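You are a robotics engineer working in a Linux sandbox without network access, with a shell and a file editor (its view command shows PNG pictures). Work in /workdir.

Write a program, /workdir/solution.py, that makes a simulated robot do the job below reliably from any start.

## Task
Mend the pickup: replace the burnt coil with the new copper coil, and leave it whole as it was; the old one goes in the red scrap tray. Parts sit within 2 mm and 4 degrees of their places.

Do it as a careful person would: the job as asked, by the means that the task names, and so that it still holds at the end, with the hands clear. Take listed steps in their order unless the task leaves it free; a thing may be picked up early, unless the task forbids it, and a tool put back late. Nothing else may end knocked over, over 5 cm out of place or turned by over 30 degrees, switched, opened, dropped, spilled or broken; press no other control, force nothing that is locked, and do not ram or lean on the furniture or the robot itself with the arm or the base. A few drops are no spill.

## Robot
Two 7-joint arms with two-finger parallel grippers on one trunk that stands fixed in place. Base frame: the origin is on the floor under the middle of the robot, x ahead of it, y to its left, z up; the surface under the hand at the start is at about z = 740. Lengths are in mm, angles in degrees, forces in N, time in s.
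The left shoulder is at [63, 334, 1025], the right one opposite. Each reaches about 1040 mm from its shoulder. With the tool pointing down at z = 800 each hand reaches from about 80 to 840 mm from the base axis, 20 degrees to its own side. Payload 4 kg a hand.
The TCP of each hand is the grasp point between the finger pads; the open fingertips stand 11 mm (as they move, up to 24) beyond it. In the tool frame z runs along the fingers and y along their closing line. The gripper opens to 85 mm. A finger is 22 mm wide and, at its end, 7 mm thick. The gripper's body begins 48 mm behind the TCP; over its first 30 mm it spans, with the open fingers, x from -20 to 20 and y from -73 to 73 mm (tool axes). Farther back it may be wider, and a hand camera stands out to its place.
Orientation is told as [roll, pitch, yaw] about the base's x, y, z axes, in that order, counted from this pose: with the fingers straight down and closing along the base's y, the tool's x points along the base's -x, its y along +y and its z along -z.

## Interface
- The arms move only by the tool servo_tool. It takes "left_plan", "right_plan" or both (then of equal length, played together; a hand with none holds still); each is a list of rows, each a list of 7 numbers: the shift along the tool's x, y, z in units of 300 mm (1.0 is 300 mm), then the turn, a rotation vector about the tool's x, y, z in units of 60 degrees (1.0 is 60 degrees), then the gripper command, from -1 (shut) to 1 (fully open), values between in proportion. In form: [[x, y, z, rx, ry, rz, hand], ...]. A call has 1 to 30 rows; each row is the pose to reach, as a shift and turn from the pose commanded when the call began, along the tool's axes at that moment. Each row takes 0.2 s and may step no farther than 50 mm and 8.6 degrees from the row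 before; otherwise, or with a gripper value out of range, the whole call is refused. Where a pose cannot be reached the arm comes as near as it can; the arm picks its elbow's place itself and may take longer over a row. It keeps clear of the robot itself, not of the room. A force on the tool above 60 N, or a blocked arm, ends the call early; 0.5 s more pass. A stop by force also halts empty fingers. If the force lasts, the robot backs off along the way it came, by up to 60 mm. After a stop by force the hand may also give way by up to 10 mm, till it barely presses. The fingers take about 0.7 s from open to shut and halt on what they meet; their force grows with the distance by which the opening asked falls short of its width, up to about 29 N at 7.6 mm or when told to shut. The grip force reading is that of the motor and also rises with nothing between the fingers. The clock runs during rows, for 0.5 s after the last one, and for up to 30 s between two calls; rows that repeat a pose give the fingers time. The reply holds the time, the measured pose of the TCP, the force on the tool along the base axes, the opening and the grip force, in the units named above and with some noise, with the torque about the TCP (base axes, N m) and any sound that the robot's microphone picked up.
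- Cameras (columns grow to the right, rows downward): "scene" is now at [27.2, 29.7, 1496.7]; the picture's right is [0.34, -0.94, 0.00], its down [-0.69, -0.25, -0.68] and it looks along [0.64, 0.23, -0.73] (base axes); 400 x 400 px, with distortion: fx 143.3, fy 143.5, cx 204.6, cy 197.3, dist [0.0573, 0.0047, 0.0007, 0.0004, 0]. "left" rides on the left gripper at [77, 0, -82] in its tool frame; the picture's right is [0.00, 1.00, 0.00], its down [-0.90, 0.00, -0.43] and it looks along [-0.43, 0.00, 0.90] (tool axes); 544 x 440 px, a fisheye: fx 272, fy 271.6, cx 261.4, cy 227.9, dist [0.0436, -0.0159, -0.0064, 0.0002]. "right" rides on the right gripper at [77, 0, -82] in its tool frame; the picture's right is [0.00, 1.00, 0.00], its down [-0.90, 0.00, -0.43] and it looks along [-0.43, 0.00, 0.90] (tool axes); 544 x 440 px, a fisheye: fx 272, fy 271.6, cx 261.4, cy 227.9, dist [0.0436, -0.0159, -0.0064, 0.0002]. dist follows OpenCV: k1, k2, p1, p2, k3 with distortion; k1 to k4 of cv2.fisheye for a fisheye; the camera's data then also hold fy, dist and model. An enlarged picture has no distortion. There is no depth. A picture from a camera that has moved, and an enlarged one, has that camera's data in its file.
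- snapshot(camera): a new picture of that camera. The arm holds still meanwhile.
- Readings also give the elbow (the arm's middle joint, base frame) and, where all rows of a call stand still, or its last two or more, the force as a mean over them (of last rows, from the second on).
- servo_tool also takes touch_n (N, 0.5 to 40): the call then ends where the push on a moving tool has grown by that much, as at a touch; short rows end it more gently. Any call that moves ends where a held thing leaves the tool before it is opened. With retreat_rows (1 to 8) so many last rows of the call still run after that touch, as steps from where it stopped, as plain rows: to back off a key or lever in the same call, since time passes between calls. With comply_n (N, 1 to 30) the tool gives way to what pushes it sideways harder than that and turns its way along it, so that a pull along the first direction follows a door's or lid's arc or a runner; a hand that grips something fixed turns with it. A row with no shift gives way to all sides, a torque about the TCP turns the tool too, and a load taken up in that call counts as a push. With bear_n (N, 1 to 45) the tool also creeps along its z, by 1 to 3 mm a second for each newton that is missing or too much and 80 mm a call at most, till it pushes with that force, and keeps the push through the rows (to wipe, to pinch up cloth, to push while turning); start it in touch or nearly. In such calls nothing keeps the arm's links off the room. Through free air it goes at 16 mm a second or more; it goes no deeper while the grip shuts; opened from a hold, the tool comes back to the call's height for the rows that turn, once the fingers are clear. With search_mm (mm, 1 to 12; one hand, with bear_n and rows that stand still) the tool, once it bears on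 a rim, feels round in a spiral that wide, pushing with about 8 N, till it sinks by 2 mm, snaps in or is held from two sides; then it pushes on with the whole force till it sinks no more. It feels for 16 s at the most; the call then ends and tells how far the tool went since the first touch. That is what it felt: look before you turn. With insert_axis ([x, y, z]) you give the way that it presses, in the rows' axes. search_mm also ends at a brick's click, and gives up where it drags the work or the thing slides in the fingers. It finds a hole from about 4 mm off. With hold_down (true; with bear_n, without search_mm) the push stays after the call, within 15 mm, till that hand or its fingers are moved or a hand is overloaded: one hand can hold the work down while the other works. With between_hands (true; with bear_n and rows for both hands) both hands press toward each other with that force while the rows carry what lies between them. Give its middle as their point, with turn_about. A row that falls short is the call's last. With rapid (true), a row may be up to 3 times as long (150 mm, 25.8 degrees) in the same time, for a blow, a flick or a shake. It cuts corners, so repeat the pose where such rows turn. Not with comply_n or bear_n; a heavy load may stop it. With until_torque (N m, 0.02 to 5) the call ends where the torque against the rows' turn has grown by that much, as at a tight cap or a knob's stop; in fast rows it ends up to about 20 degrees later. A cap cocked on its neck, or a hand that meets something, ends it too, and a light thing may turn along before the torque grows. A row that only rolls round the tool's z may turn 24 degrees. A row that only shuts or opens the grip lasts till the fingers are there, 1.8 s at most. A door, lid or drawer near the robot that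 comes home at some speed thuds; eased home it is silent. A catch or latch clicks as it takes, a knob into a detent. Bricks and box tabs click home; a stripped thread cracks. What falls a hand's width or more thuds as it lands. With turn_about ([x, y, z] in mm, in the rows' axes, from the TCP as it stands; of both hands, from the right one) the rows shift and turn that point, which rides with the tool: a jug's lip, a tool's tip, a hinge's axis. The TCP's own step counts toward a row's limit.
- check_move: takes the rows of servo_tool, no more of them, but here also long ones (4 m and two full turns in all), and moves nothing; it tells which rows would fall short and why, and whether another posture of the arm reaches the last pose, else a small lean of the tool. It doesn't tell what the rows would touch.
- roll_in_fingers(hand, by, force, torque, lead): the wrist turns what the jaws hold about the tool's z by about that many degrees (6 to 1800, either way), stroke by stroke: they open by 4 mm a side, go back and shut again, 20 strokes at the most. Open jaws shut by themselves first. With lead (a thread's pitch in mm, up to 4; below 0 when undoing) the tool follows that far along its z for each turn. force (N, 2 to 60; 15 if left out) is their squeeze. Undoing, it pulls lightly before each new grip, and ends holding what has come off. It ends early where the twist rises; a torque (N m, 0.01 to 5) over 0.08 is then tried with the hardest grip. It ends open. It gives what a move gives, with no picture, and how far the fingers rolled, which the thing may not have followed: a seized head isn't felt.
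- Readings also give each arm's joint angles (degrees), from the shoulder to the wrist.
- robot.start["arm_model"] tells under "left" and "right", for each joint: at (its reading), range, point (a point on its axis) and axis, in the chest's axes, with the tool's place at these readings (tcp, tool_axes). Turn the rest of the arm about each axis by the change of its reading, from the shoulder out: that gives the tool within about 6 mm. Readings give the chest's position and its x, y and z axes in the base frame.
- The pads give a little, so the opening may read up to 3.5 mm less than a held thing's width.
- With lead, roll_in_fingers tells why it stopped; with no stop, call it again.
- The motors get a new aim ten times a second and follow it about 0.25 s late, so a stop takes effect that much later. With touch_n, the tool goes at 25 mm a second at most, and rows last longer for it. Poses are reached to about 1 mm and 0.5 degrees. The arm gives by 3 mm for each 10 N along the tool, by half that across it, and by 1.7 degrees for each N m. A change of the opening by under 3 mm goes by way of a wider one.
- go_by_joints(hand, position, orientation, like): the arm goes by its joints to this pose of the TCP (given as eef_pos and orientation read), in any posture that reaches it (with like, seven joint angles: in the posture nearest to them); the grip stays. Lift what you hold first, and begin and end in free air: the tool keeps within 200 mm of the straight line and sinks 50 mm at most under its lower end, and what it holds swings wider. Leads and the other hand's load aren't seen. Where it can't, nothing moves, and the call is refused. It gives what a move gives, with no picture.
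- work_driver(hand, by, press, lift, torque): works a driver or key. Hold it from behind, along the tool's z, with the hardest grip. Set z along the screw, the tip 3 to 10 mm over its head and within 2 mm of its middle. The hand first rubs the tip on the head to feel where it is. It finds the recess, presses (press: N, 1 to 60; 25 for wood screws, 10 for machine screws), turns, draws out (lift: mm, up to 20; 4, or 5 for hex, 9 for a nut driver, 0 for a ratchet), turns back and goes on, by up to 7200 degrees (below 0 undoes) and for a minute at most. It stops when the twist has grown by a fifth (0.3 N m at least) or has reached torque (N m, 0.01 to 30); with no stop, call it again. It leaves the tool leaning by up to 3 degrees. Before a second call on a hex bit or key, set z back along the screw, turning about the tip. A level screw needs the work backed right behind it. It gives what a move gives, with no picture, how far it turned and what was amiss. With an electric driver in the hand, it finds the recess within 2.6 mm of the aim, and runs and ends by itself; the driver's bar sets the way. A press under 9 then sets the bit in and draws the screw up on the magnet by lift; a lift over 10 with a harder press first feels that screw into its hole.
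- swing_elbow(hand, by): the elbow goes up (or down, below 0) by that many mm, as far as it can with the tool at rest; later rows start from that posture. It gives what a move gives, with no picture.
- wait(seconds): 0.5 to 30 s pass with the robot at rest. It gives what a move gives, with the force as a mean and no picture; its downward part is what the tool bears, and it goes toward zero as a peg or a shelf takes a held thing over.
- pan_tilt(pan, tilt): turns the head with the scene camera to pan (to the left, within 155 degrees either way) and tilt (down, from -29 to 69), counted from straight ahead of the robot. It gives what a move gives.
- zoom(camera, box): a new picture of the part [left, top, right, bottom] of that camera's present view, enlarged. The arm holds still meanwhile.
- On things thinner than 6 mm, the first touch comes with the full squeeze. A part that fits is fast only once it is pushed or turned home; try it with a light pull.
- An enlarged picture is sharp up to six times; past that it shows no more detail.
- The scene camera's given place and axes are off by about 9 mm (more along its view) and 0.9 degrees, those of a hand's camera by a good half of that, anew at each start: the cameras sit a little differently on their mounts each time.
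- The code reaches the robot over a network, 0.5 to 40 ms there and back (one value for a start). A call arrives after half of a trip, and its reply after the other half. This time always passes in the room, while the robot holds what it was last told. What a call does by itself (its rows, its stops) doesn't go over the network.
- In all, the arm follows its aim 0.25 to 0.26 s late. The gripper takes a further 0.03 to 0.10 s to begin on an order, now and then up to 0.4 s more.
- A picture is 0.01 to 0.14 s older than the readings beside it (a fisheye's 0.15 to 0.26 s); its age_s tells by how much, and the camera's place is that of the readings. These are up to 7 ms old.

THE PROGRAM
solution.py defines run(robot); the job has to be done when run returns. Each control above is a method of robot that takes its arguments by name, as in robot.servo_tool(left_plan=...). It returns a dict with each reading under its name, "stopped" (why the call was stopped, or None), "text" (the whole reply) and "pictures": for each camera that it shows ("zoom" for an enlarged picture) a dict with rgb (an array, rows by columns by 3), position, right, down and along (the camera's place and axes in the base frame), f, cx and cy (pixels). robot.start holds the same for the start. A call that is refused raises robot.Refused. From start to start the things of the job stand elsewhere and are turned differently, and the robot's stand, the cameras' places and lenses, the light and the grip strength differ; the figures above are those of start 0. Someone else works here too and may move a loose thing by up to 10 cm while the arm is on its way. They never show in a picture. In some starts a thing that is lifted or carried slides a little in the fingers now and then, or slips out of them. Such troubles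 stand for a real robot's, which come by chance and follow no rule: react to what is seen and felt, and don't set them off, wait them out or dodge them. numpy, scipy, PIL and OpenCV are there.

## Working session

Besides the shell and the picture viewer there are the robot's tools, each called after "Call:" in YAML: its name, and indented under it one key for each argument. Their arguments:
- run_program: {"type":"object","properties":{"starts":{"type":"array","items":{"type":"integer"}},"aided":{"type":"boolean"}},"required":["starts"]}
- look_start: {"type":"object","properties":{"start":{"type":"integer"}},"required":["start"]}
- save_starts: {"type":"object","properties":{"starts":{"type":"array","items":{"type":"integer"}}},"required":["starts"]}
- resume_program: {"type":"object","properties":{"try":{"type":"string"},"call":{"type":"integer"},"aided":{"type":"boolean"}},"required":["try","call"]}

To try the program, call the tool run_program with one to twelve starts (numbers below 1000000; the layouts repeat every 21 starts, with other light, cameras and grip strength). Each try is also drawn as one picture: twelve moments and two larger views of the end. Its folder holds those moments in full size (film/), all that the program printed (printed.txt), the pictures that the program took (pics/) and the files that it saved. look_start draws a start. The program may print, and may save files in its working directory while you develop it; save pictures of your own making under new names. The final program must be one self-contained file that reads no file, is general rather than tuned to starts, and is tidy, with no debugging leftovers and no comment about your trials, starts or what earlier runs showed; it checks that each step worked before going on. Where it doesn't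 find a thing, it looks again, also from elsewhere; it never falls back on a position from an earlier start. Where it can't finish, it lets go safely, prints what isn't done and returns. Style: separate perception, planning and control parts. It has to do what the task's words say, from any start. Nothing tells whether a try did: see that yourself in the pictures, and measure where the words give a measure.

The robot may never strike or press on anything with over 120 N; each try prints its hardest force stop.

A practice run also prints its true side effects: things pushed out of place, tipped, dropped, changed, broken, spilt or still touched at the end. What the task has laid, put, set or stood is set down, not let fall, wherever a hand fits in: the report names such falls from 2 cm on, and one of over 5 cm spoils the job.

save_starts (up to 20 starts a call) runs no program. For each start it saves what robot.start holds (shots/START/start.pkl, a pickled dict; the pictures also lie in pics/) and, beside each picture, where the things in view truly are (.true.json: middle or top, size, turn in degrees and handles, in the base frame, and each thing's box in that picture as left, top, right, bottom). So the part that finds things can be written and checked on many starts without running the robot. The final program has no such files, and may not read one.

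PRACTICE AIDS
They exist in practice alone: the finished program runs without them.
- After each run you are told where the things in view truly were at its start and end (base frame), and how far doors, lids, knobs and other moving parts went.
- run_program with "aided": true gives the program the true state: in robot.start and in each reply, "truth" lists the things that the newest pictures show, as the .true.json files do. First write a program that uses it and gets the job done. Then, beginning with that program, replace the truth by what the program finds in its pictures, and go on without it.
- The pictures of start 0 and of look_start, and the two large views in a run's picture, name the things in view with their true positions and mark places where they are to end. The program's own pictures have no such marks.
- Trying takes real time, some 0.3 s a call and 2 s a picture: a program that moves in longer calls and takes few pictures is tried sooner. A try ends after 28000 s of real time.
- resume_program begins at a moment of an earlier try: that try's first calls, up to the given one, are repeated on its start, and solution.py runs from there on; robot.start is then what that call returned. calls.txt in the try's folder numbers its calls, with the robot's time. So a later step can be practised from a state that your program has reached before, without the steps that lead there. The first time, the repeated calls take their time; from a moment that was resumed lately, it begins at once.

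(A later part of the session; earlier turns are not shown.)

Call:
run_program:
  starts: [1,4,9,10,11,12,13,14,15,16,17,19]
  aided: true

```text
start 1: the program ran to its end; ended at 250 s after 137 calls; force stops 0; side effects: none; picture: runs/013_start1/film.png
truly, at the start (base frame, mm): copper coil middle [732.0, 530.0, 747.0], turned 17.0 degrees; pickup cover middle [655.0, 300.0, 780.0], turned -90.0 degrees; scrap top [752.0, 290.0, 744.0], turned 79.0 degrees; steel rule middle [470.0, 690.0, 940.0], turned 8.0 degrees; beaker of water middle [310.0, 720.0, 995.0], turned 0.0 degrees; masking tape middle [530.0, 780.0, 952.0], turned 0.0 degrees; open-ended spanner middle [165.0, 671.0, 941.0], turned 5.0 degrees; tremolo spring middle [428.0, 805.0, 944.0], turned 75.0 degrees; tremolo spring middle [410.0, 820.0, 944.0], turned 60.0 degrees; brass thumb nut middle [560.0, 61.0, 745.0], turned -90.0 degrees; brass thumb nut middle [560.0, 18.0, 745.0], turned -90.0 degrees; brass thumb nut middle [560.0, 104.0, 745.0], turned -90.0 degrees; brass thumb nut middle [560.0, -25.0, 745.0], turned -90.0 degrees; glass cleaning dish middle [320.0, 830.0, 958.0], turned 0.0 degrees; spacer middle [625.0, 61.0, 745.0], turned -90.0 degrees; spacer middle [625.0, 18.0, 745.0], turned -90.0 degrees
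truly, at the end (base frame, mm): copper coil middle [655.0, 300.0, 777.0], turned -90.0 degrees; pickup cover middle [655.0, 300.0, 780.0], turned -90.0 degrees; burnt coil middle [752.0, 289.0, 751.0], turned 78.0 degrees; scrap top [752.0, 290.0, 744.0], turned 79.0 degrees; red scrap tray middle [752.0, 290.0, 751.0], turned 79.0 degrees; spacer middle [625.0, 104.0, 745.0], turned -90.0 degrees; brass thumb nut middle [560.0, 104.0, 745.0], turned -90.0 degrees; spacer middle [625.0, 61.0, 745.0], turned -90.0 degrees; brass thumb nut middle [560.0, 61.0, 745.0], turned -90.0 degrees; pickup leaflet middle [932.0, 357.0, 873.0], turned -91.0 degrees; spacer middle [625.0, 18.0, 745.0], turned -90.0 degrees; brass thumb nut middle [560.0, 18.0, 745.0], turned -90.0 degrees; pedal shell middle [735.0, 36.0, 760.0], turned -93.0 degrees; spacer middle [625.0, -25.0, 745.0], turned -90.0 degrees; brass thumb nut middle [560.0, -25.0, 745.0], turned -90.0 degrees; steel rule middle [470.0, 690.0, 940.0], turned 8.0 degrees
the copper coil slipped from the fingers
the copper coil slipped from the fingers
the copper coil slipped from the fingers
Done

start 4: the program ran to its end; ended at 199 s after 119 calls; force stops 0; side effects: none; picture: runs/013_start4/film.png
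truly, at the start (base frame, mm): copper coil middle [721.0, 306.0, 747.0], turned -141.0 degrees; pickup cover middle [655.0, 300.0, 780.0], turned -90.0 degrees; scrap top [563.0, 479.0, 744.0], turned 148.0 degrees; steel rule middle [470.0, 690.0, 940.0], turned 8.0 degrees; beaker of water middle [310.0, 720.0, 995.0], turned 0.0 degrees; masking tape middle [530.0, 780.0, 952.0], turned 0.0 degrees; open-ended spanner middle [165.0, 671.0, 941.0], turned 5.0 degrees; tremolo spring middle [428.0, 805.0, 944.0], turned 75.0 degrees; brass thumb nut middle [560.0, 18.0, 745.0], turned -90.0 degrees; brass thumb nut middle [560.0, -25.0, 745.0], turned -90.0 degrees; brass thumb nut middle [560.0, 61.0, 745.0], turned -90.0 degrees; tremolo spring middle [410.0, 820.0, 944.0], turned 60.0 degrees; red scrap tray middle [563.0, 479.0, 751.0], turned 148.0 degrees; brass thumb nut middle [560.0, 104.0, 745.0], turned -90.0 degrees; glass cleaning dish middle [320.0, 830.0, 958.0], turned 0.0 degrees; spacer middle [625.0, 18.0, 745.0], turned -90.0 degrees
truly, at the end (base frame, mm): copper coil middle [655.0, 300.0, 777.0], turned -90.0 degrees; pickup cover middle [655.0, 300.0, 780.0], turned -90.0 degrees; burnt coil middle [563.0, 479.0, 751.0], turned -32.0 degrees; scrap top [563.0, 479.0, 744.0], turned 148.0 degrees; red scrap tray middle [563.0, 479.0, 751.0], turned 148.0 degrees; spacer middle [625.0, 104.0, 745.0], turned -90.0 degrees; brass thumb nut middle [560.0, 104.0, 745.0], turned -90.0 degrees; spacer middle [625.0, 61.0, 745.0], turned -90.0 degrees; brass thumb nut middle [560.0, 61.0, 745.0], turned -90.0 degrees; pickup leaflet middle [910.0, 421.0, 873.0], turned -93.0 degrees; spacer middle [625.0, 18.0, 745.0], turned -90.0 degrees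; pedal shell middle [735.0, 36.0, 760.0], turned -93.0 degrees; brass thumb nut middle [560.0, 18.0, 745.0], turned -90.0 degrees; spacer middle [625.0, -25.0, 745.0], turned -90.0 degrees; brass thumb nut middle [560.0, -25.0, 745.0], turned -90.0 degrees; steel rule middle [470.0, 690.0, 940.0], turned 8.0 degrees
Done

start 9: the program ran to its end; ended at 172 s after 99 calls; force stops 0; side effects: none; picture: runs/013_start9/film.png
truly, at the start (base frame, mm): copper coil middle [572.0, 248.0, 747.0], turned 139.0 degrees; pickup cover middle [705.0, 250.0, 780.0], turned -90.0 degrees; scrap top [718.0, 403.0, 744.0], turned -168.0 degrees; beaker of water middle [360.0, 670.0, 995.0], turned 0.0 degrees; steel rule middle [520.0, 640.0, 940.0], turned 8.0 degrees; brass thumb nut middle [610.0, -32.0, 745.0], turned -90.0 degrees; brass thumb nut middle [610.0, 11.0, 745.0], turned -90.0 degrees; brass thumb nut middle [610.0, -75.0, 745.0], turned -90.0 degrees; brass thumb nut middle [610.0, 54.0, 745.0], turned -90.0 degrees; open-ended spanner middle [215.0, 621.0, 941.0], turned 5.0 degrees; spacer middle [675.0, -32.0, 745.0], turned -90.0 degrees; spacer middle [675.0, 11.0, 745.0], turned -90.0 degrees; spacer middle [675.0, -75.0, 745.0], turned -90.0 degrees; spacer middle [675.0, 54.0, 745.0], turned -90.0 degrees; pedal base middle [640.0, -200.0, 768.0], turned -90.0 degrees; tremolo spring middle [478.0, 755.0, 944.0], turned 75.0 degrees
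truly, at the end (base frame, mm): copper coil middle [705.0, 250.0, 777.0], turned -90.0 degrees; pickup cover middle [705.0, 250.0, 780.0], turned -90.0 degrees; burnt coil middle [718.0, 402.0, 751.0], turned 12.0 degrees; scrap top [718.0, 403.0, 744.0], turned -168.0 degrees; red scrap tray middle [718.0, 403.0, 751.0], turned -168.0 degrees; brass thumb nut middle [610.0, 54.0, 745.0], turned -90.0 degrees; spacer middle [675.0, 54.0, 745.0], turned -90.0 degrees; steel rule middle [520.0, 640.0, 940.0], turned 8.0 degrees; brass thumb nut middle [610.0, 11.0, 745.0], turned -90.0 degrees; spacer middle [675.0, 11.0, 745.0], turned -90.0 degrees; pickup leaflet middle [957.0, 375.0, 873.0], turned -97.0 degrees; brass thumb nut middle [610.0, -32.0, 745.0], turned -90.0 degrees; spacer middle [675.0, -32.0, 745.0], turned -90.0 degrees; pedal base middle [640.0, -200.0, 768.0], turned -90.0 degrees; pedal shell middle [785.0, -14.0, 760.0], turned -93.0 degrees; masking tape middle [580.0, 730.0, 952.0], turned 0.0 degrees
Done

start 10: the program ran to its end; ended at 178 s after 100 calls; force stops 0; side effects: none; picture: runs/013_start10/film.png
truly, at the start (base frame, mm): copper coil middle [579.0, 312.0, 747.0], turned 174.0 degrees; pickup cover middle [655.0, 300.0, 780.0], turned -90.0 degrees; scrap top [726.0, 349.0, 744.0], turned -92.0 degrees; steel rule middle [470.0, 690.0, 940.0], turned 8.0 degrees; beaker of water middle [310.0, 720.0, 995.0], turned 0.0 degrees; masking tape middle [530.0, 780.0, 952.0], turned 0.0 degrees; tremolo spring middle [428.0, 805.0, 944.0], turned 75.0 degrees; tremolo spring middle [410.0, 820.0, 944.0], turned 60.0 degrees; glass cleaning dish middle [320.0, 830.0, 958.0], turned 0.0 degrees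; spare potentiometer middle [512.0, 890.0, 955.0], turned 0.0 degrees; open-ended spanner middle [165.0, 671.0, 941.0], turned 5.0 degrees; sanding block middle [430.0, 910.0, 955.0], turned 30.0 degrees; brass thumb nut middle [560.0, -25.0, 745.0], turned -90.0 degrees; spare potentiometer middle [551.0, 922.0, 955.0], turned 70.0 degrees; brass thumb nut middle [560.0, 18.0, 745.0], turned -90.0 degrees; brass thumb nut middle [560.0, 61.0, 745.0], turned -90.0 degrees
truly, at the end (base frame, mm): copper coil middle [655.0, 300.0, 777.0], turned -90.0 degrees; pickup cover middle [655.0, 300.0, 780.0], turned -90.0 degrees; burnt coil middle [726.0, 348.0, 751.0], turned 87.0 degrees; scrap top [726.0, 349.0, 744.0], turned -92.0 degrees; red scrap tray middle [726.0, 349.0, 751.0], turned -92.0 degrees; spacer middle [625.0, 104.0, 745.0], turned -90.0 degrees; brass thumb nut middle [560.0, 104.0, 745.0], turned -90.0 degrees; spacer middle [625.0, 61.0, 745.0], turned -90.0 degrees; brass thumb nut middle [560.0, 61.0, 745.0], turned -90.0 degrees; pickup leaflet middle [906.0, 411.0, 873.0], turned -90.0 degrees; spacer middle [625.0, 18.0, 745.0], turned -90.0 degrees; pedal shell middle [735.0, 36.0, 760.0], turned -93.0 degrees; brass thumb nut middle [560.0, 18.0, 745.0], turned -90.0 degrees; spacer middle [625.0, -25.0, 745.0], turned -90.0 degrees; brass thumb nut middle [560.0, -25.0, 745.0], turned -90.0 degrees; steel rule middle [470.0, 690.0, 940.0], turned 8.0 degrees
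Done

start 11: the program ran to its end; ended at 169 s after 93 calls; force stops 0; side effects: none; picture: runs/013_start11/film.png
truly, at the start (base frame, mm): copper coil middle [677.0, 249.0, 747.0], turned -33.0 degrees; pickup cover middle [755.0, 250.0, 780.0], turned -90.0 degrees; scrap top [672.0, 439.0, 744.0], turned -24.0 degrees; steel rule middle [570.0, 640.0, 940.0], turned 8.0 degrees; beaker of water middle [410.0, 670.0, 995.0], turned 0.0 degrees; open-ended spanner middle [265.0, 621.0, 941.0], turned 5.0 degrees; tremolo spring middle [528.0, 755.0, 944.0], turned 75.0 degrees; red scrap tray middle [672.0, 439.0, 751.0], turned -24.0 degrees; masking tape middle [630.0, 730.0, 952.0], turned 0.0 degrees; tremolo spring middle [510.0, 770.0, 944.0], turned 60.0 degrees; glass cleaning dish middle [420.0, 780.0, 958.0], turned 0.0 degrees; brass thumb nut middle [660.0, -32.0, 745.0], turned -90.0 degrees; brass thumb nut middle [660.0, 11.0, 745.0], turned -90.0 degrees; brass thumb nut middle [660.0, -75.0, 745.0], turned -90.0 degrees; brass thumb nut middle [660.0, 54.0, 745.0], turned -90.0 degrees
truly, at the end (base frame, mm): copper coil middle [755.0, 250.0, 777.0], turned -90.0 degrees; pickup cover middle [755.0, 250.0, 780.0], turned -90.0 degrees; burnt coil middle [671.0, 440.0, 751.0], turned -24.0 degrees; scrap top [672.0, 439.0, 744.0], turned -24.0 degrees; red scrap tray middle [672.0, 439.0, 751.0], turned -24.0 degrees; steel rule middle [570.0, 640.0, 940.0], turned 8.0 degrees; brass thumb nut middle [660.0, 54.0, 745.0], turned -90.0 degrees; spacer middle [725.0, 54.0, 745.0], turned -90.0 degrees; pickup leaflet middle [935.0, 349.0, 873.0], turned -92.0 degrees; brass thumb nut middle [660.0, 11.0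, 745.0], turned -90.0 degrees; spacer middle [725.0, 11.0, 745.0], turned -90.0 degrees; brass thumb nut middle [660.0, -32.0, 745.0], turned -90.0 degrees; beaker of water middle [410.0, 670.0, 995.0], turned 0.0 degrees; spacer middle [725.0, -32.0, 745.0], turned -90.0 degrees; masking tape middle [630.0, 730.0, 952.0], turned 0.0 degrees; brass thumb nut middle [660.0, -75.0, 745.0], turned -90.0 degrees
Done

start 12: the program ran to its end; ended at 158 s after 94 calls; force stops 0; side effects: none; picture: runs/013_start12/film.png
truly, at the start (base frame, mm): copper coil middle [661.0, 126.0, 747.0], turned -175.0 degrees; pickup cover middle [705.0, 250.0, 780.0], turned -90.0 degrees; scrap top [748.0, 358.0, 744.0], turned 149.0 degrees; steel rule middle [520.0, 640.0, 940.0], turned 8.0 degrees; beaker of water middle [360.0, 670.0, 995.0], turned 0.0 degrees; open-ended spanner middle [215.0, 621.0, 941.0], turned 5.0 degrees; masking tape middle [580.0, 730.0, 952.0], turned 0.0 degrees; tremolo spring middle [478.0, 755.0, 944.0], turned 75.0 degrees; tremolo spring middle [460.0, 770.0, 944.0], turned 60.0 degrees; glass cleaning dish middle [370.0, 780.0, 958.0], turned 0.0 degrees; red scrap tray middle [748.0, 358.0, 751.0], turned 149.0 degrees
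truly, at the end (base frame, mm): copper coil middle [705.0, 250.0, 777.0], turned -90.0 degrees; pickup cover middle [705.0, 250.0, 780.0], turned -90.0 degrees; burnt coil middle [748.0, 357.0, 751.0], turned -31.0 degrees; scrap top [748.0, 358.0, 744.0], turned 149.0 degrees; red scrap tray middle [748.0, 358.0, 751.0], turned 149.0 degrees; brass thumb nut middle [610.0, 54.0, 745.0], turned -90.0 degrees; spacer middle [675.0, 54.0, 745.0], turned -90.0 degrees; steel rule middle [520.0, 640.0, 940.0], turned 8.0 degrees; brass thumb nut middle [610.0, 11.0, 745.0], turned -90.0 degrees; spacer middle [675.0, 11.0, 745.0], turned -90.0 degrees; pickup leaflet middle [977.0, 322.0, 873.0], turned -87.0 degrees; brass thumb nut middle [610.0, -32.0, 745.0], turned -90.0 degrees; spacer middle [675.0, -32.0, 745.0], turned -90.0 degrees; pedal shell middle [785.0, -14.0, 760.0], turned -93.0 degrees; masking tape middle [580.0, 730.0, 952.0], turned 0.0 degrees; beaker of water middle [360.0, 670.0, 995.0], turned 0.0 degrees
Done

start 13: the program ran to its end; ended at 169 s after 96 calls; force stops 0; side effects: none; picture: runs/013_start13/film.png
truly, at the start (base frame, mm): copper coil middle [494.0, 388.0, 747.0], turned -14.0 degrees; pickup cover middle [705.0, 250.0, 780.0], turned -90.0 degrees; scrap top [782.0, 319.0, 744.0], turned -85.0 degrees; steel rule middle [520.0, 640.0, 940.0], turned 8.0 degrees; beaker of water middle [360.0, 670.0, 995.0], turned 0.0 degrees; open-ended spanner middle [215.0, 621.0, 941.0], turned 5.0 degrees; masking tape middle [580.0, 730.0, 952.0], turned 0.0 degrees; brass thumb nut middle [610.0, 11.0, 745.0], turned -90.0 degrees; brass thumb nut middle [610.0, -32.0, 745.0], turned -90.0 degrees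; tremolo spring middle [478.0, 755.0, 944.0], turned 75.0 degrees; brass thumb nut middle [610.0, 54.0, 745.0], turned -90.0 degrees; brass thumb nut middle [610.0, -75.0, 745.0], turned -90.0 degrees; tremolo spring middle [460.0, 770.0, 944.0], turned 60.0 degrees; spacer middle [675.0, 11.0, 745.0], turned -90.0 degrees; spacer middle [675.0, -32.0, 745.0], turned -90.0 degrees; spacer middle [675.0, 54.0, 745.0], turned -90.0 degrees
truly, at the end (base frame, mm): copper coil middle [705.0, 250.0, 777.0], turned -90.0 degrees; pickup cover middle [705.0, 250.0, 780.0], turned -90.0 degrees; burnt coil middle [782.0, 319.0, 751.0], turned -84.0 degrees; scrap top [782.0, 319.0, 744.0], turned -85.0 degrees; red scrap tray middle [782.0, 319.0, 751.0], turned -85.0 degrees; brass thumb nut middle [610.0, 54.0, 745.0], turned -90.0 degrees; spacer middle [675.0, 54.0, 745.0], turned -90.0 degrees; steel rule middle [520.0, 640.0, 940.0], turned 8.0 degrees; brass thumb nut middle [610.0, 11.0, 745.0], turned -90.0 degrees; spacer middle [675.0, 11.0, 745.0], turned -90.0 degrees; pickup leaflet middle [958.0, 307.0, 873.0], turned -92.0 degrees; brass thumb nut middle [610.0, -32.0, 745.0], turned -90.0 degrees; spacer middle [675.0, -32.0, 745.0], turned -90.0 degrees; pedal base middle [640.0, -200.0, 768.0], turned -90.0 degrees; pedal shell middle [785.0, -14.0, 760.0], turned -93.0 degrees; masking tape middle [580.0, 730.0, 952.0], turned 0.0 degrees
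Done

start 14: the program ran to its end; ended at 157 s after 90 calls; force stops 0; side effects: none; picture: runs/013_start14/film.png
truly, at the start (base frame, mm): copper coil middle [682.0, 473.0, 747.0], turned -73.0 degrees; pickup cover middle [655.0, 300.0, 780.0], turned -90.0 degrees; scrap top [746.0, 335.0, 744.0], turned -70.0 degrees; steel rule middle [470.0, 690.0, 940.0], turned 8.0 degrees; beaker of water middle [310.0, 720.0, 995.0], turned 0.0 degrees; masking tape middle [530.0, 780.0, 952.0], turned 0.0 degrees; tremolo spring middle [428.0, 805.0, 944.0], turned 75.0 degrees; tremolo spring middle [410.0, 820.0, 944.0], turned 60.0 degrees; glass cleaning dish middle [320.0, 830.0, 958.0], turned 0.0 degrees; open-ended spanner middle [165.0, 671.0, 941.0], turned 5.0 degrees; spare potentiometer middle [512.0, 890.0, 955.0], turned 0.0 degrees; brass thumb nut middle [560.0, 18.0, 745.0], turned -90.0 degrees; brass thumb nut middle [560.0, -25.0, 745.0], turned -90.0 degrees; brass thumb nut middle [560.0, 61.0, 745.0], turned -90.0 degrees; brass thumb nut middle [560.0, 104.0, 745.0], turned -90.0 degrees; sanding block middle [430.0, 910.0, 955.0], turned 30.0 degrees
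truly, at the end (base frame, mm): copper coil middle [655.0, 300.0, 777.0], turned -90.0 degrees; pickup cover middle [655.0, 300.0, 780.0], turned -90.0 degrees; burnt coil middle [745.0, 336.0, 751.0], turned -70.0 degrees; scrap top [746.0, 335.0, 744.0], turned -70.0 degrees; red scrap tray middle [746.0, 335.0, 751.0], turned -70.0 degrees; spacer middle [625.0, 104.0, 745.0], turned -90.0 degrees; brass thumb nut middle [560.0, 104.0, 745.0], turned -90.0 degrees; spacer middle [625.0, 61.0, 745.0], turned -90.0 degrees; brass thumb nut middle [560.0, 61.0, 745.0], turned -90.0 degrees; pickup leaflet middle [921.0, 365.0, 873.0], turned -90.0 degrees; spacer middle [625.0, 18.0, 745.0], turned -90.0 degrees; brass thumb nut middle [560.0, 18.0, 745.0], turned -90.0 degrees; pedal shell middle [735.0, 36.0, 760.0], turned -93.0 degrees; spacer middle [625.0, -25.0, 745.0], turned -90.0 degrees; brass thumb nut middle [560.0, -25.0, 745.0], turned -90.0 degrees; pedal base middle [590.0, -150.0, 768.0], turned -90.0 degrees
Done

start 15: the program ran to its end; ended at 222 s after 111 calls; force stops 0; side effects: none; picture: runs/013_start15/film.png
truly, at the start (base frame, mm): copper coil middle [597.0, 361.0, 747.0], turned -98.0 degrees; pickup cover middle [655.0, 300.0, 780.0], turned -90.0 degrees; scrap top [715.0, 450.0, 744.0], turned -90.0 degrees; steel rule middle [470.0, 690.0, 940.0], turned 8.0 degrees; beaker of water middle [310.0, 720.0, 995.0], turned 0.0 degrees; masking tape middle [530.0, 780.0, 952.0], turned 0.0 degrees; tremolo spring middle [428.0, 805.0, 944.0], turned 75.0 degrees; tremolo spring middle [410.0, 820.0, 944.0], turned 60.0 degrees; glass cleaning dish middle [320.0, 830.0, 958.0], turned 0.0 degrees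; open-ended spanner middle [165.0, 671.0, 941.0], turned 5.0 degrees; spare potentiometer middle [512.0, 890.0, 955.0], turned 0.0 degrees; sanding block middle [430.0, 910.0, 955.0], turned 30.0 degrees; spare potentiometer middle [551.0, 922.0, 955.0], turned 70.0 degrees; brass thumb nut middle [560.0, 61.0, 745.0], turned -90.0 degrees; brass thumb nut middle [560.0, 18.0, 745.0], turned -90.0 degrees; brass thumb nut middle [560.0, 104.0, 745.0], turned -90.0 degrees
truly, at the end (base frame, mm): copper coil middle [655.0, 300.0, 777.0], turned -90.0 degrees; pickup cover middle [655.0, 300.0, 780.0], turned -90.0 degrees; burnt coil middle [715.0, 451.0, 751.0], turned 90.0 degrees; scrap top [715.0, 450.0, 744.0], turned -90.0 degrees; red scrap tray middle [715.0, 450.0, 751.0], turned -90.0 degrees; spacer middle [625.0, 104.0, 745.0], turned -90.0 degrees; brass thumb nut middle [560.0, 104.0, 745.0], turned -90.0 degrees; spacer middle [625.0, 61.0, 745.0], turned -90.0 degrees; brass thumb nut middle [560.0, 61.0, 745.0], turned -90.0 degrees; spacer middle [625.0, 18.0, 745.0], turned -90.0 degrees; brass thumb nut middle [560.0, 18.0, 745.0], turned -90.0 degrees; pedal shell middle [735.0, 36.0, 760.0], turned -93.0 degrees; pickup leaflet middle [916.0, 471.0, 873.0], turned -87.0 degrees; spacer middle [625.0, -25.0, 745.0], turned -90.0 degrees; brass thumb nut middle [560.0, -25.0, 745.0], turned -90.0 degrees; pedal base middle [590.0, -150.0, 768.0], turned -90.0 degrees
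the cover slipped from the fingers
Done

start 16: the program ran to its end; ended at 183 s after 104 calls; force stops 0; side effects: none; picture: runs/013_start16/film.png
truly, at the start (base frame, mm): copper coil middle [545.0, 303.0, 747.0], turned -93.0 degrees; pickup cover middle [655.0, 300.0, 780.0], turned -90.0 degrees; scrap top [715.0, 450.0, 744.0], turned -90.0 degrees; steel rule middle [470.0, 690.0, 940.0], turned 8.0 degrees; masking tape middle [530.0, 780.0, 952.0], turned 0.0 degrees; beaker of water middle [310.0, 720.0, 995.0], turned 0.0 degrees; tremolo spring middle [428.0, 805.0, 944.0], turned 75.0 degrees; tremolo spring middle [410.0, 820.0, 944.0], turned 60.0 degrees; brass thumb nut middle [560.0, 61.0, 745.0], turned -90.0 degrees; brass thumb nut middle [560.0, 18.0, 745.0], turned -90.0 degrees; brass thumb nut middle [560.0, 104.0, 745.0], turned -90.0 degrees; brass thumb nut middle [560.0, -25.0, 745.0], turned -90.0 degrees; glass cleaning dish middle [320.0, 830.0, 958.0], turned 0.0 degrees; spare potentiometer middle [512.0, 890.0, 955.0], turned 0.0 degrees; red scrap tray middle [715.0, 450.0, 751.0], turned -90.0 degrees; spacer middle [625.0, 61.0, 745.0], turned -90.0 degrees
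truly, at the end (base frame, mm): copper coil middle [655.0, 300.0, 777.0], turned -90.0 degrees; pickup cover middle [655.0, 300.0, 780.0], turned -90.0 degrees; burnt coil middle [715.0, 449.0, 751.0], turned 89.0 degrees; scrap top [715.0, 450.0, 744.0], turned -90.0 degrees; red scrap tray middle [715.0, 450.0, 751.0], turned -90.0 degrees; spacer middle [625.0, 104.0, 745.0], turned -90.0 degrees; brass thumb nut middle [560.0, 104.0, 745.0], turned -90.0 degrees; pickup leaflet middle [879.0, 408.0, 873.0], turned -90.0 degrees; spacer middle [625.0, 61.0, 745.0], turned -90.0 degrees; brass thumb nut middle [560.0, 61.0, 745.0], turned -90.0 degrees; spacer middle [625.0, 18.0, 745.0], turned -90.0 degrees; brass thumb nut middle [560.0, 18.0, 745.0], turned -90.0 degrees; pedal shell middle [735.0, 36.0, 760.0], turned -93.0 degrees; spacer middle [625.0, -25.0, 745.0], turned -90.0 degrees; brass thumb nut middle [560.0, -25.0, 745.0], turned -90.0 degrees; pedal base middle [590.0, -150.0, 768.0], turned -90.0 degrees
Done

start 17: the program ran to its end; ended at 181 s after 100 calls; force stops 0; side effects: none; picture: runs/013_start17/film.png
truly, at the start (base frame, mm): copper coil middle [568.0, 208.0, 747.0], turned 118.0 degrees; pickup cover middle [705.0, 250.0, 780.0], turned -90.0 degrees; scrap top [681.0, 468.0, 744.0], turned 2.0 degrees; steel rule middle [520.0, 640.0, 940.0], turned 8.0 degrees; beaker of water middle [360.0, 670.0, 995.0], turned 0.0 degrees; open-ended spanner middle [215.0, 621.0, 941.0], turned 5.0 degrees; tremolo spring middle [478.0, 755.0, 944.0], turned 75.0 degrees; masking tape middle [580.0, 730.0, 952.0], turned 0.0 degrees; brass thumb nut middle [610.0, 11.0, 745.0], turned -90.0 degrees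; brass thumb nut middle [610.0, -32.0, 745.0], turned -90.0 degrees; brass thumb nut middle [610.0, 54.0, 745.0], turned -90.0 degrees; tremolo spring middle [460.0, 770.0, 944.0], turned 60.0 degrees; brass thumb nut middle [610.0, -75.0, 745.0], turned -90.0 degrees; glass cleaning dish middle [370.0, 780.0, 958.0], turned 0.0 degrees; spacer middle [675.0, 11.0, 745.0], turned -90.0 degrees; spacer middle [675.0, -32.0, 745.0], turned -90.0 degrees
truly, at the end (base frame, mm): copper coil middle [705.0, 250.0, 777.0], turned -90.0 degrees; pickup cover middle [705.0, 250.0, 780.0], turned -90.0 degrees; burnt coil middle [680.0, 468.0, 751.0], turned 2.0 degrees; scrap top [681.0, 468.0, 744.0], turned 2.0 degrees; red scrap tray middle [681.0, 468.0, 751.0], turned 2.0 degrees; brass thumb nut middle [610.0, 54.0, 745.0], turned -90.0 degrees; spacer middle [675.0, 54.0, 745.0], turned -90.0 degrees; steel rule middle [520.0, 640.0, 940.0], turned 8.0 degrees; pickup leaflet middle [934.0, 350.0, 873.0], turned -88.0 degrees; brass thumb nut middle [610.0, 11.0, 745.0], turned -90.0 degrees; spacer middle [675.0, 11.0, 745.0], turned -90.0 degrees; brass thumb nut middle [610.0, -32.0, 745.0], turned -90.0 degrees; spacer middle [675.0, -32.0, 745.0], turned -90.0 degrees; pedal base middle [640.0, -200.0, 768.0], turned -90.0 degrees; pedal shell middle [785.0, -14.0, 760.0], turned -93.0 degrees; masking tape middle [580.0, 730.0, 952.0], turned 0.0 degrees
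Done

start 19: the program ran to its end; ended at 178 s after 98 calls; force stops 0; side effects: none; picture: runs/013_start19/film.png
truly, at the start (base frame, mm): copper coil middle [783.0, 190.0, 747.0], turned 123.0 degrees; pickup cover middle [705.0, 250.0, 780.0], turned -90.0 degrees; scrap top [765.0, 400.0, 744.0], turned -90.0 degrees; steel rule middle [520.0, 640.0, 940.0], turned 8.0 degrees; beaker of water middle [360.0, 670.0, 995.0], turned 0.0 degrees; masking tape middle [580.0, 730.0, 952.0], turned 0.0 degrees; tremolo spring middle [478.0, 755.0, 944.0], turned 75.0 degrees; tremolo spring middle [460.0, 770.0, 944.0], turned 60.0 degrees; glass cleaning dish middle [370.0, 780.0, 958.0], turned 0.0 degrees; open-ended spanner middle [215.0, 621.0, 941.0], turned 5.0 degrees; brass thumb nut middle [610.0, -32.0, 745.0], turned -90.0 degrees; brass thumb nut middle [610.0, 11.0, 745.0], turned -90.0 degrees; brass thumb nut middle [610.0, -75.0, 745.0], turned -90.0 degrees; spare potentiometer middle [562.0, 840.0, 955.0], turned 0.0 degrees; brass thumb nut middle [610.0, 54.0, 745.0], turned -90.0 degrees; sanding block middle [480.0, 860.0, 955.0], turned 30.0 degrees
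truly, at the end (base frame, mm): copper coil middle [705.0, 250.0, 777.0], turned -90.0 degrees; pickup cover middle [705.0, 250.0, 780.0], turned -90.0 degrees; burnt coil middle [764.0, 399.0, 751.0], turned 90.0 degrees; scrap top [765.0, 400.0, 744.0], turned -90.0 degrees; red scrap tray middle [765.0, 400.0, 751.0], turned -90.0 degrees; brass thumb nut middle [610.0, 54.0, 745.0], turned -90.0 degrees; spacer middle [675.0, 54.0, 745.0], turned -90.0 degrees; steel rule middle [520.0, 640.0, 940.0], turned 8.0 degrees; brass thumb nut middle [610.0, 11.0, 745.0], turned -90.0 degrees; pickup leaflet middle [946.0, 360.0, 873.0], turned -92.0 degrees; spacer middle [675.0, 11.0, 745.0], turned -90.0 degrees; brass thumb nut middle [610.0, -32.0, 745.0], turned -90.0 degrees; spacer middle [675.0, -32.0, 745.0], turned -90.0 degrees; pedal base middle [640.0, -200.0, 768.0], turned -90.0 degrees; pedal shell middle [785.0, -14.0, 760.0], turned -93.0 degrees; masking tape middle [580.0, 730.0, 952.0], turned 0.0 degrees
Done
```

```bash
cd /workdir && cat build.sh && wc -l src/* && cat src/e_job.py
```

```text
#!/bin/sh
# build.sh [extra files appended for development]
cd /workdir; cat src/*.py "$@" > solution.py; python3 -m py_compile solution.py; rm -rf __pycache__
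  161 src/a_geometry.py
  341 src/b_perception.py
  271 src/c_planning.py
  115 src/d_control.py
  318 src/e_job.py
 1206 total


# ----------------------------------------------------------------------------------------------
# The job
# ----------------------------------------------------------------------------------------------

PIN_LENGTH = PIN_HEIGHT - PLATE_HEIGHT
ATTEMPTS = 6


class Repair:
    """The steps of the repair. Each looks before it acts and checks what it has done."""

    def __init__(self, robot):
        self.arm = Arm(robot)
        self.bench = None
        self.held = None
        self.in_hand = None
        self.blocked_grasps = []

    # Moving

    def body(self):
        """Points of the hand and of what it holds, in the tool's frame."""
        points = hand_points(self.arm.width)
        if not self.held:
            return points
        part = self.held
        underside = product(np.linspace(-part.length / 2, part.length / 2, 9),
                            np.linspace(-part.width / 2, part.width / 2, 5), (-part.height,))
        return np.vstack([points, apply(self.in_hand, list(underside))])

    def check_hold(self):
        """Keep track of the held part, and notice when it has left the fingers."""
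        part = self.held
        if part:
            self.bench.places[part] = self.arm.tool @ self.in_hand
            if abs(self.arm.width - part.width) > 6:
                self.held = None
                raise Mishap(f"the {part.name} slipped from the fingers")

    def travel(self, goal):
        for _ in range(3):
            path = self.bench.route(self.arm.tool, goal, self.body(), self.held,
                                    step=14.0 if self.held else 25.0)
            stopped = self.arm.follow(path)
            self.check_hold()
            if stopped:
                raise Mishap("the arm was stopped on its way")
            if apart(self.arm.tool, goal)[0] < 5:
                return
        raise Mishap("the arm does not reach that far")

    def hover(self, tool, least=0.0):
        self.travel(self.bench.above(tool, self.body(), self.held, least))

    # Looking

    def spot(self, view, part):
        """Note where a part is if a whole picture shows it; tells whether it does."""
        bench = self.bench
        if part is TRAY:
            seen = find_tray(view, bench.z, bench.places.get(TRAY))
        else:
            seen = find_part(view, part, bench.z)
            if not seen and has_shade_of(view, part, bench.seats[part]):
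                seen = find_on_pins(view, part, bench.seats[part])
        if seen:
            bench.note(part, seen.pose)
        return bool(seen)

    def search(self, part):
        """Look for a part from here, then from one place after another."""
        if self.spot(self.arm.snapshot(), part):
            return
        self.hover(self.arm.tool, least=30)
        self.arm.set_opening(FULL_OPENING)
        for pose in survey_poses(self.bench.places.get(part)):
            self.travel(pose)
            if self.spot(self.arm.snapshot(), part):
                return
        raise Mishap(f"the {part.name} is nowhere to be seen")

    def sight(self, part):
        """A close look at where a part is thought to be; notes its exact pose if it is there."""
        last = self.bench.places[part]
        view = self.arm.close_up(apply(last, part.corners()), 15)
        seen = self.bench.off_seat(part) < 6 and find_on_pins(view, part, self.bench.seats[part])
        seen = seen or confirm_part(view, part, last)
        if seen:
            self.bench.note(part, seen.pose)
        return bool(seen)

    def look_at_held(self):
        """Measure how the held part sits in the fingers; tells whether it could be made out."""
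        expected = self.arm.tool @ self.in_hand
        view = self.arm.close_up(apply(expected, self.held.corners()), 15)
        seen = find_in_fingers(view, self.held, expected)
        if seen:
            self.in_hand = inverse(self.arm.tool) @ seen.pose
        else:
            self.arm.rest()
        self.check_hold()
        return bool(seen)

    # Taking and laying down

    def approach(self, part):
        """Stand over a part and see it from close by, following it if it has moved."""
        for _ in range(5):
            last = self.bench.places[part]
            self.hover(self.bench.grasp(part).tool, least=25)
            self.arm.set_opening(part.width + 14)
            if not self.sight(part):
                self.search(part)
            elif max(apart(last, self.bench.places[part])) < 8:
                return
        raise Mishap(f"the {part.name} cannot be made out from close by")

    def grip(self, part):
        """Grip a part that has just been seen from close by."""
        grasp = self.bench.grasp(part, self.blocked_grasps)
        if grasp.gap < -1:
            raise Mishap(f"the fingers do not fit beside the {part.name}")
        self.arm.set_opening(grasp.opening)
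        if apart(self.arm.tool, grasp.tool)[1] > 10:
            self.hover(grasp.tool, least=20)
        ready = grasp.tool @ frame(z=-part.height - 2)
        blocked = self.arm.go(ready, step=4, touch_n=6)
        if not blocked:
            self.arm.settle(ready, within=np.clip(grasp.gap / 2, 0.5, 1.5))
            blocked = self.arm.feel(grasp.tool, force=5)
        if blocked and self.arm.tool[2, 3] > grasp.tool[2, 3] + 3:
            self.blocked_grasps.append(grasp.tool)
            raise Mishap(f"the fingers met something on the way down to the {part.name}")
        self.arm.set_opening(0)
        if abs(self.arm.width - part.width) > 3.5:
            self.arm.set_opening(np.clip(self.arm.width + 6, grasp.opening, FULL_OPENING))
            raise Mishap(f"the fingers missed the {part.name}")
        self.held = part
        self.in_hand = squared_by_pads(inverse(self.arm.tool) @ self.bench.places[part])

    def lift(self):
        """Draw the held part straight up, by more than the pins' length."""
        stopped = self.arm.go(raised(self.arm.tool, PIN_LENGTH + 4), step=2.5)
        self.check_hold()
        if stopped:
            raise Mishap(f"the {self.held.name} does not come away")
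        self.look_at_held()

    def let_go(self):
        self.arm.set_opening(self.held.width + 8)
        self.held = None
        self.hover(self.arm.tool, least=25)

    def lay_down(self, spot):
        """Lower the held part till it touches, and let go."""
        margin = 7 if self.look_at_held() else self.held.length / 2
        tool = leaned_into_reach(spot @ inverse(self.in_hand))
        touched = (self.arm.go(raised(tool, 6), step=4, touch_n=3)
                   or self.arm.feel(raised(tool, -8), force=3))
        self.check_hold()
        if not touched or self.arm.tool[2, 3] > tool[2, 3] + margin:
            self.bench.note_taken(spot)
            raise Mishap(f"the {self.held.name} did not come down where it should")
        self.let_go()

    def put_by(self):
        """Lay the held part on bare bench, making sure from close by that the spot is free."""
        for _ in range(3):
            spot = self.bench.free_spot(self.held, self.bench.places[self.held])
            self.hover(spot @ inverse(self.in_hand))
            view = self.arm.snapshot()
            for part in (TRAY, NEW_COIL, COVER):
                if part is not self.held:
                    self.spot(view, part)
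            if self.bench.gaps(spot[None, :3, 3], self.held)[0] > 60:
                break
        self.lay_down(spot)

    def put_in_tray(self):
        """Lay the held coil in the tray, following the tray if it has moved."""
        for _ in range(4):
            last = self.bench.places[TRAY]
            self.hover(self.bench.tray_spot(self.in_hand) @ inverse(self.in_hand))
            if not self.spot(self.arm.snapshot(), TRAY):
                break
            if max(apart(last, self.bench.places[TRAY])) < 5:
                self.lay_down(self.bench.tray_spot(self.in_hand))
                return
        self.put_by()
        self.search(TRAY)
        raise Mishap("the scrap tray was not where it had been")

    def seat(self, push):
        """Bring the held part over the pins, slide it down them and press it home."""
        part, seat = self.held, self.bench.seats[self.held]
        for _ in range(5):
            self.hover(seat @ inverse(self.in_hand))
            if not self.look_at_held():
                break
            home = seat @ inverse(self.in_hand)
            self.arm.settle(raised(home, PIN_LENGTH + 2), within=0.4)
            self.arm.feel(raised(home, PIN_LENGTH / 2), force=5)
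            self.check_hold()
            if self.arm.tool[2, 3] < home[2, 3] + NEW_COIL.height - 2:
                self.arm.press(home[2, 3], push)
                self.check_hold()
                if self.sight(part) and self.bench.off_seat(part) < 4:
                    return
        raise Mishap(f"the {part.name} does not go down the pins")

    def recover(self):
        """Back off upward; a part that is still held is laid down, to be taken anew."""
        if self.bench:
            self.hover(self.arm.tool, least=5)
            if self.held:
                self.put_by()

    # The steps

    def find_pickup(self):
        """Find the cover on its jig, and by looking at it from all sides, how the camera sits."""
        stow_right_arm(self.arm.robot)
        overviews = survey_poses()
        self.arm.go(frame(*READY_POSITION, *turn_of(self.arm.tool)), step=25)
        self.arm.go_by_joints(overviews[0])
        for pose in overviews:
            self.arm.go(pose, step=25)
            seen = find_part(self.arm.snapshot(), COVER, NOMINAL_BENCH_Z)
            if seen:
                break
        else:
            raise Mishap("the pickup is nowhere to be seen")
        views, poses = [], []
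        for pose in calibration_poses(seen.pose):
            self.arm.go(pose, step=25)
            view = self.arm.close_up(apply(seen.pose, COVER.corners()), 18)
            close = find_part(view, COVER, NOMINAL_BENCH_Z)
            if close:
                views.append(view)
                poses.append(close.pose)
        if len(views) < 5:
            raise Mishap("the cover cannot be made out from close by")
        mount, cover, misfit = calibrate(views, poses)
        if misfit > 1.5:
            raise Mishap("the pictures of the cover do not agree")
        self.arm.mount, self.bench = mount, Bench(cover)

    def survey(self):
        """Find the tray and the new coil, and where the bench is bare."""
        self.travel(survey_poses()[0])
        overview = self.arm.snapshot()
        for part in (TRAY, NEW_COIL):
            if not self.spot(overview, part):
                self.search(part)
        self.bench.note_clutter(overview)

    def remove_cover(self):
        self.approach(COVER)
        self.grip(COVER)
        self.lift()
        self.put_by()

    def scrap_old_coil(self):
        self.approach(OLD_COIL)
        if self.bench.off_seat(OLD_COIL) < 3:
            way_round = yaw_of(self.bench.places[OLD_COIL])
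            self.bench.seats[NEW_COIL] = facing(self.bench.seats[OLD_COIL], way_round)
        if not self.bench.in_tray(OLD_COIL):
            self.grip(OLD_COIL)
            self.lift()
            self.put_in_tray()
            if not (self.sight(OLD_COIL) and self.bench.in_tray(OLD_COIL)):
                raise Mishap("the burnt coil is not seen in the tray")

    def fit_new_coil(self):
        self.approach(NEW_COIL)
        if not self.bench.is_home(NEW_COIL):
            self.grip(NEW_COIL)
            self.lift()
            self.seat(push=8)
            self.let_go()
            if not (self.sight(NEW_COIL) and self.bench.is_home(NEW_COIL)):
                raise Mishap("the copper coil is not seen on its seat")

    def fit_cover(self):
        self.approach(COVER)
        self.grip(COVER)
        self.lift()
        self.seat(push=12)
        self.let_go()
        if "snap" not in self.arm.last_sound:
            raise Mishap("the cover has not snapped on")
        if not (self.sight(COVER) and self.bench.is_home(COVER)):
            raise Mishap("the cover is not seen on its seat")

    def withdraw(self):
        self.travel(survey_poses()[0])
        self.arm.snapshot()


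def run(robot):
    repair = Repair(robot)
    for step in (repair.find_pickup, repair.survey, repair.remove_cover, repair.scrap_old_coil,
                 repair.fit_new_coil, repair.fit_cover, repair.withdraw):
        for attempt in range(4):
            try:
                if attempt:
                    repair.recover()
                step()
                break
            except Mishap as mishap:
                print(mishap)
        else:
            print("Not done:", step.__name__)
            return
    print("Done")
```

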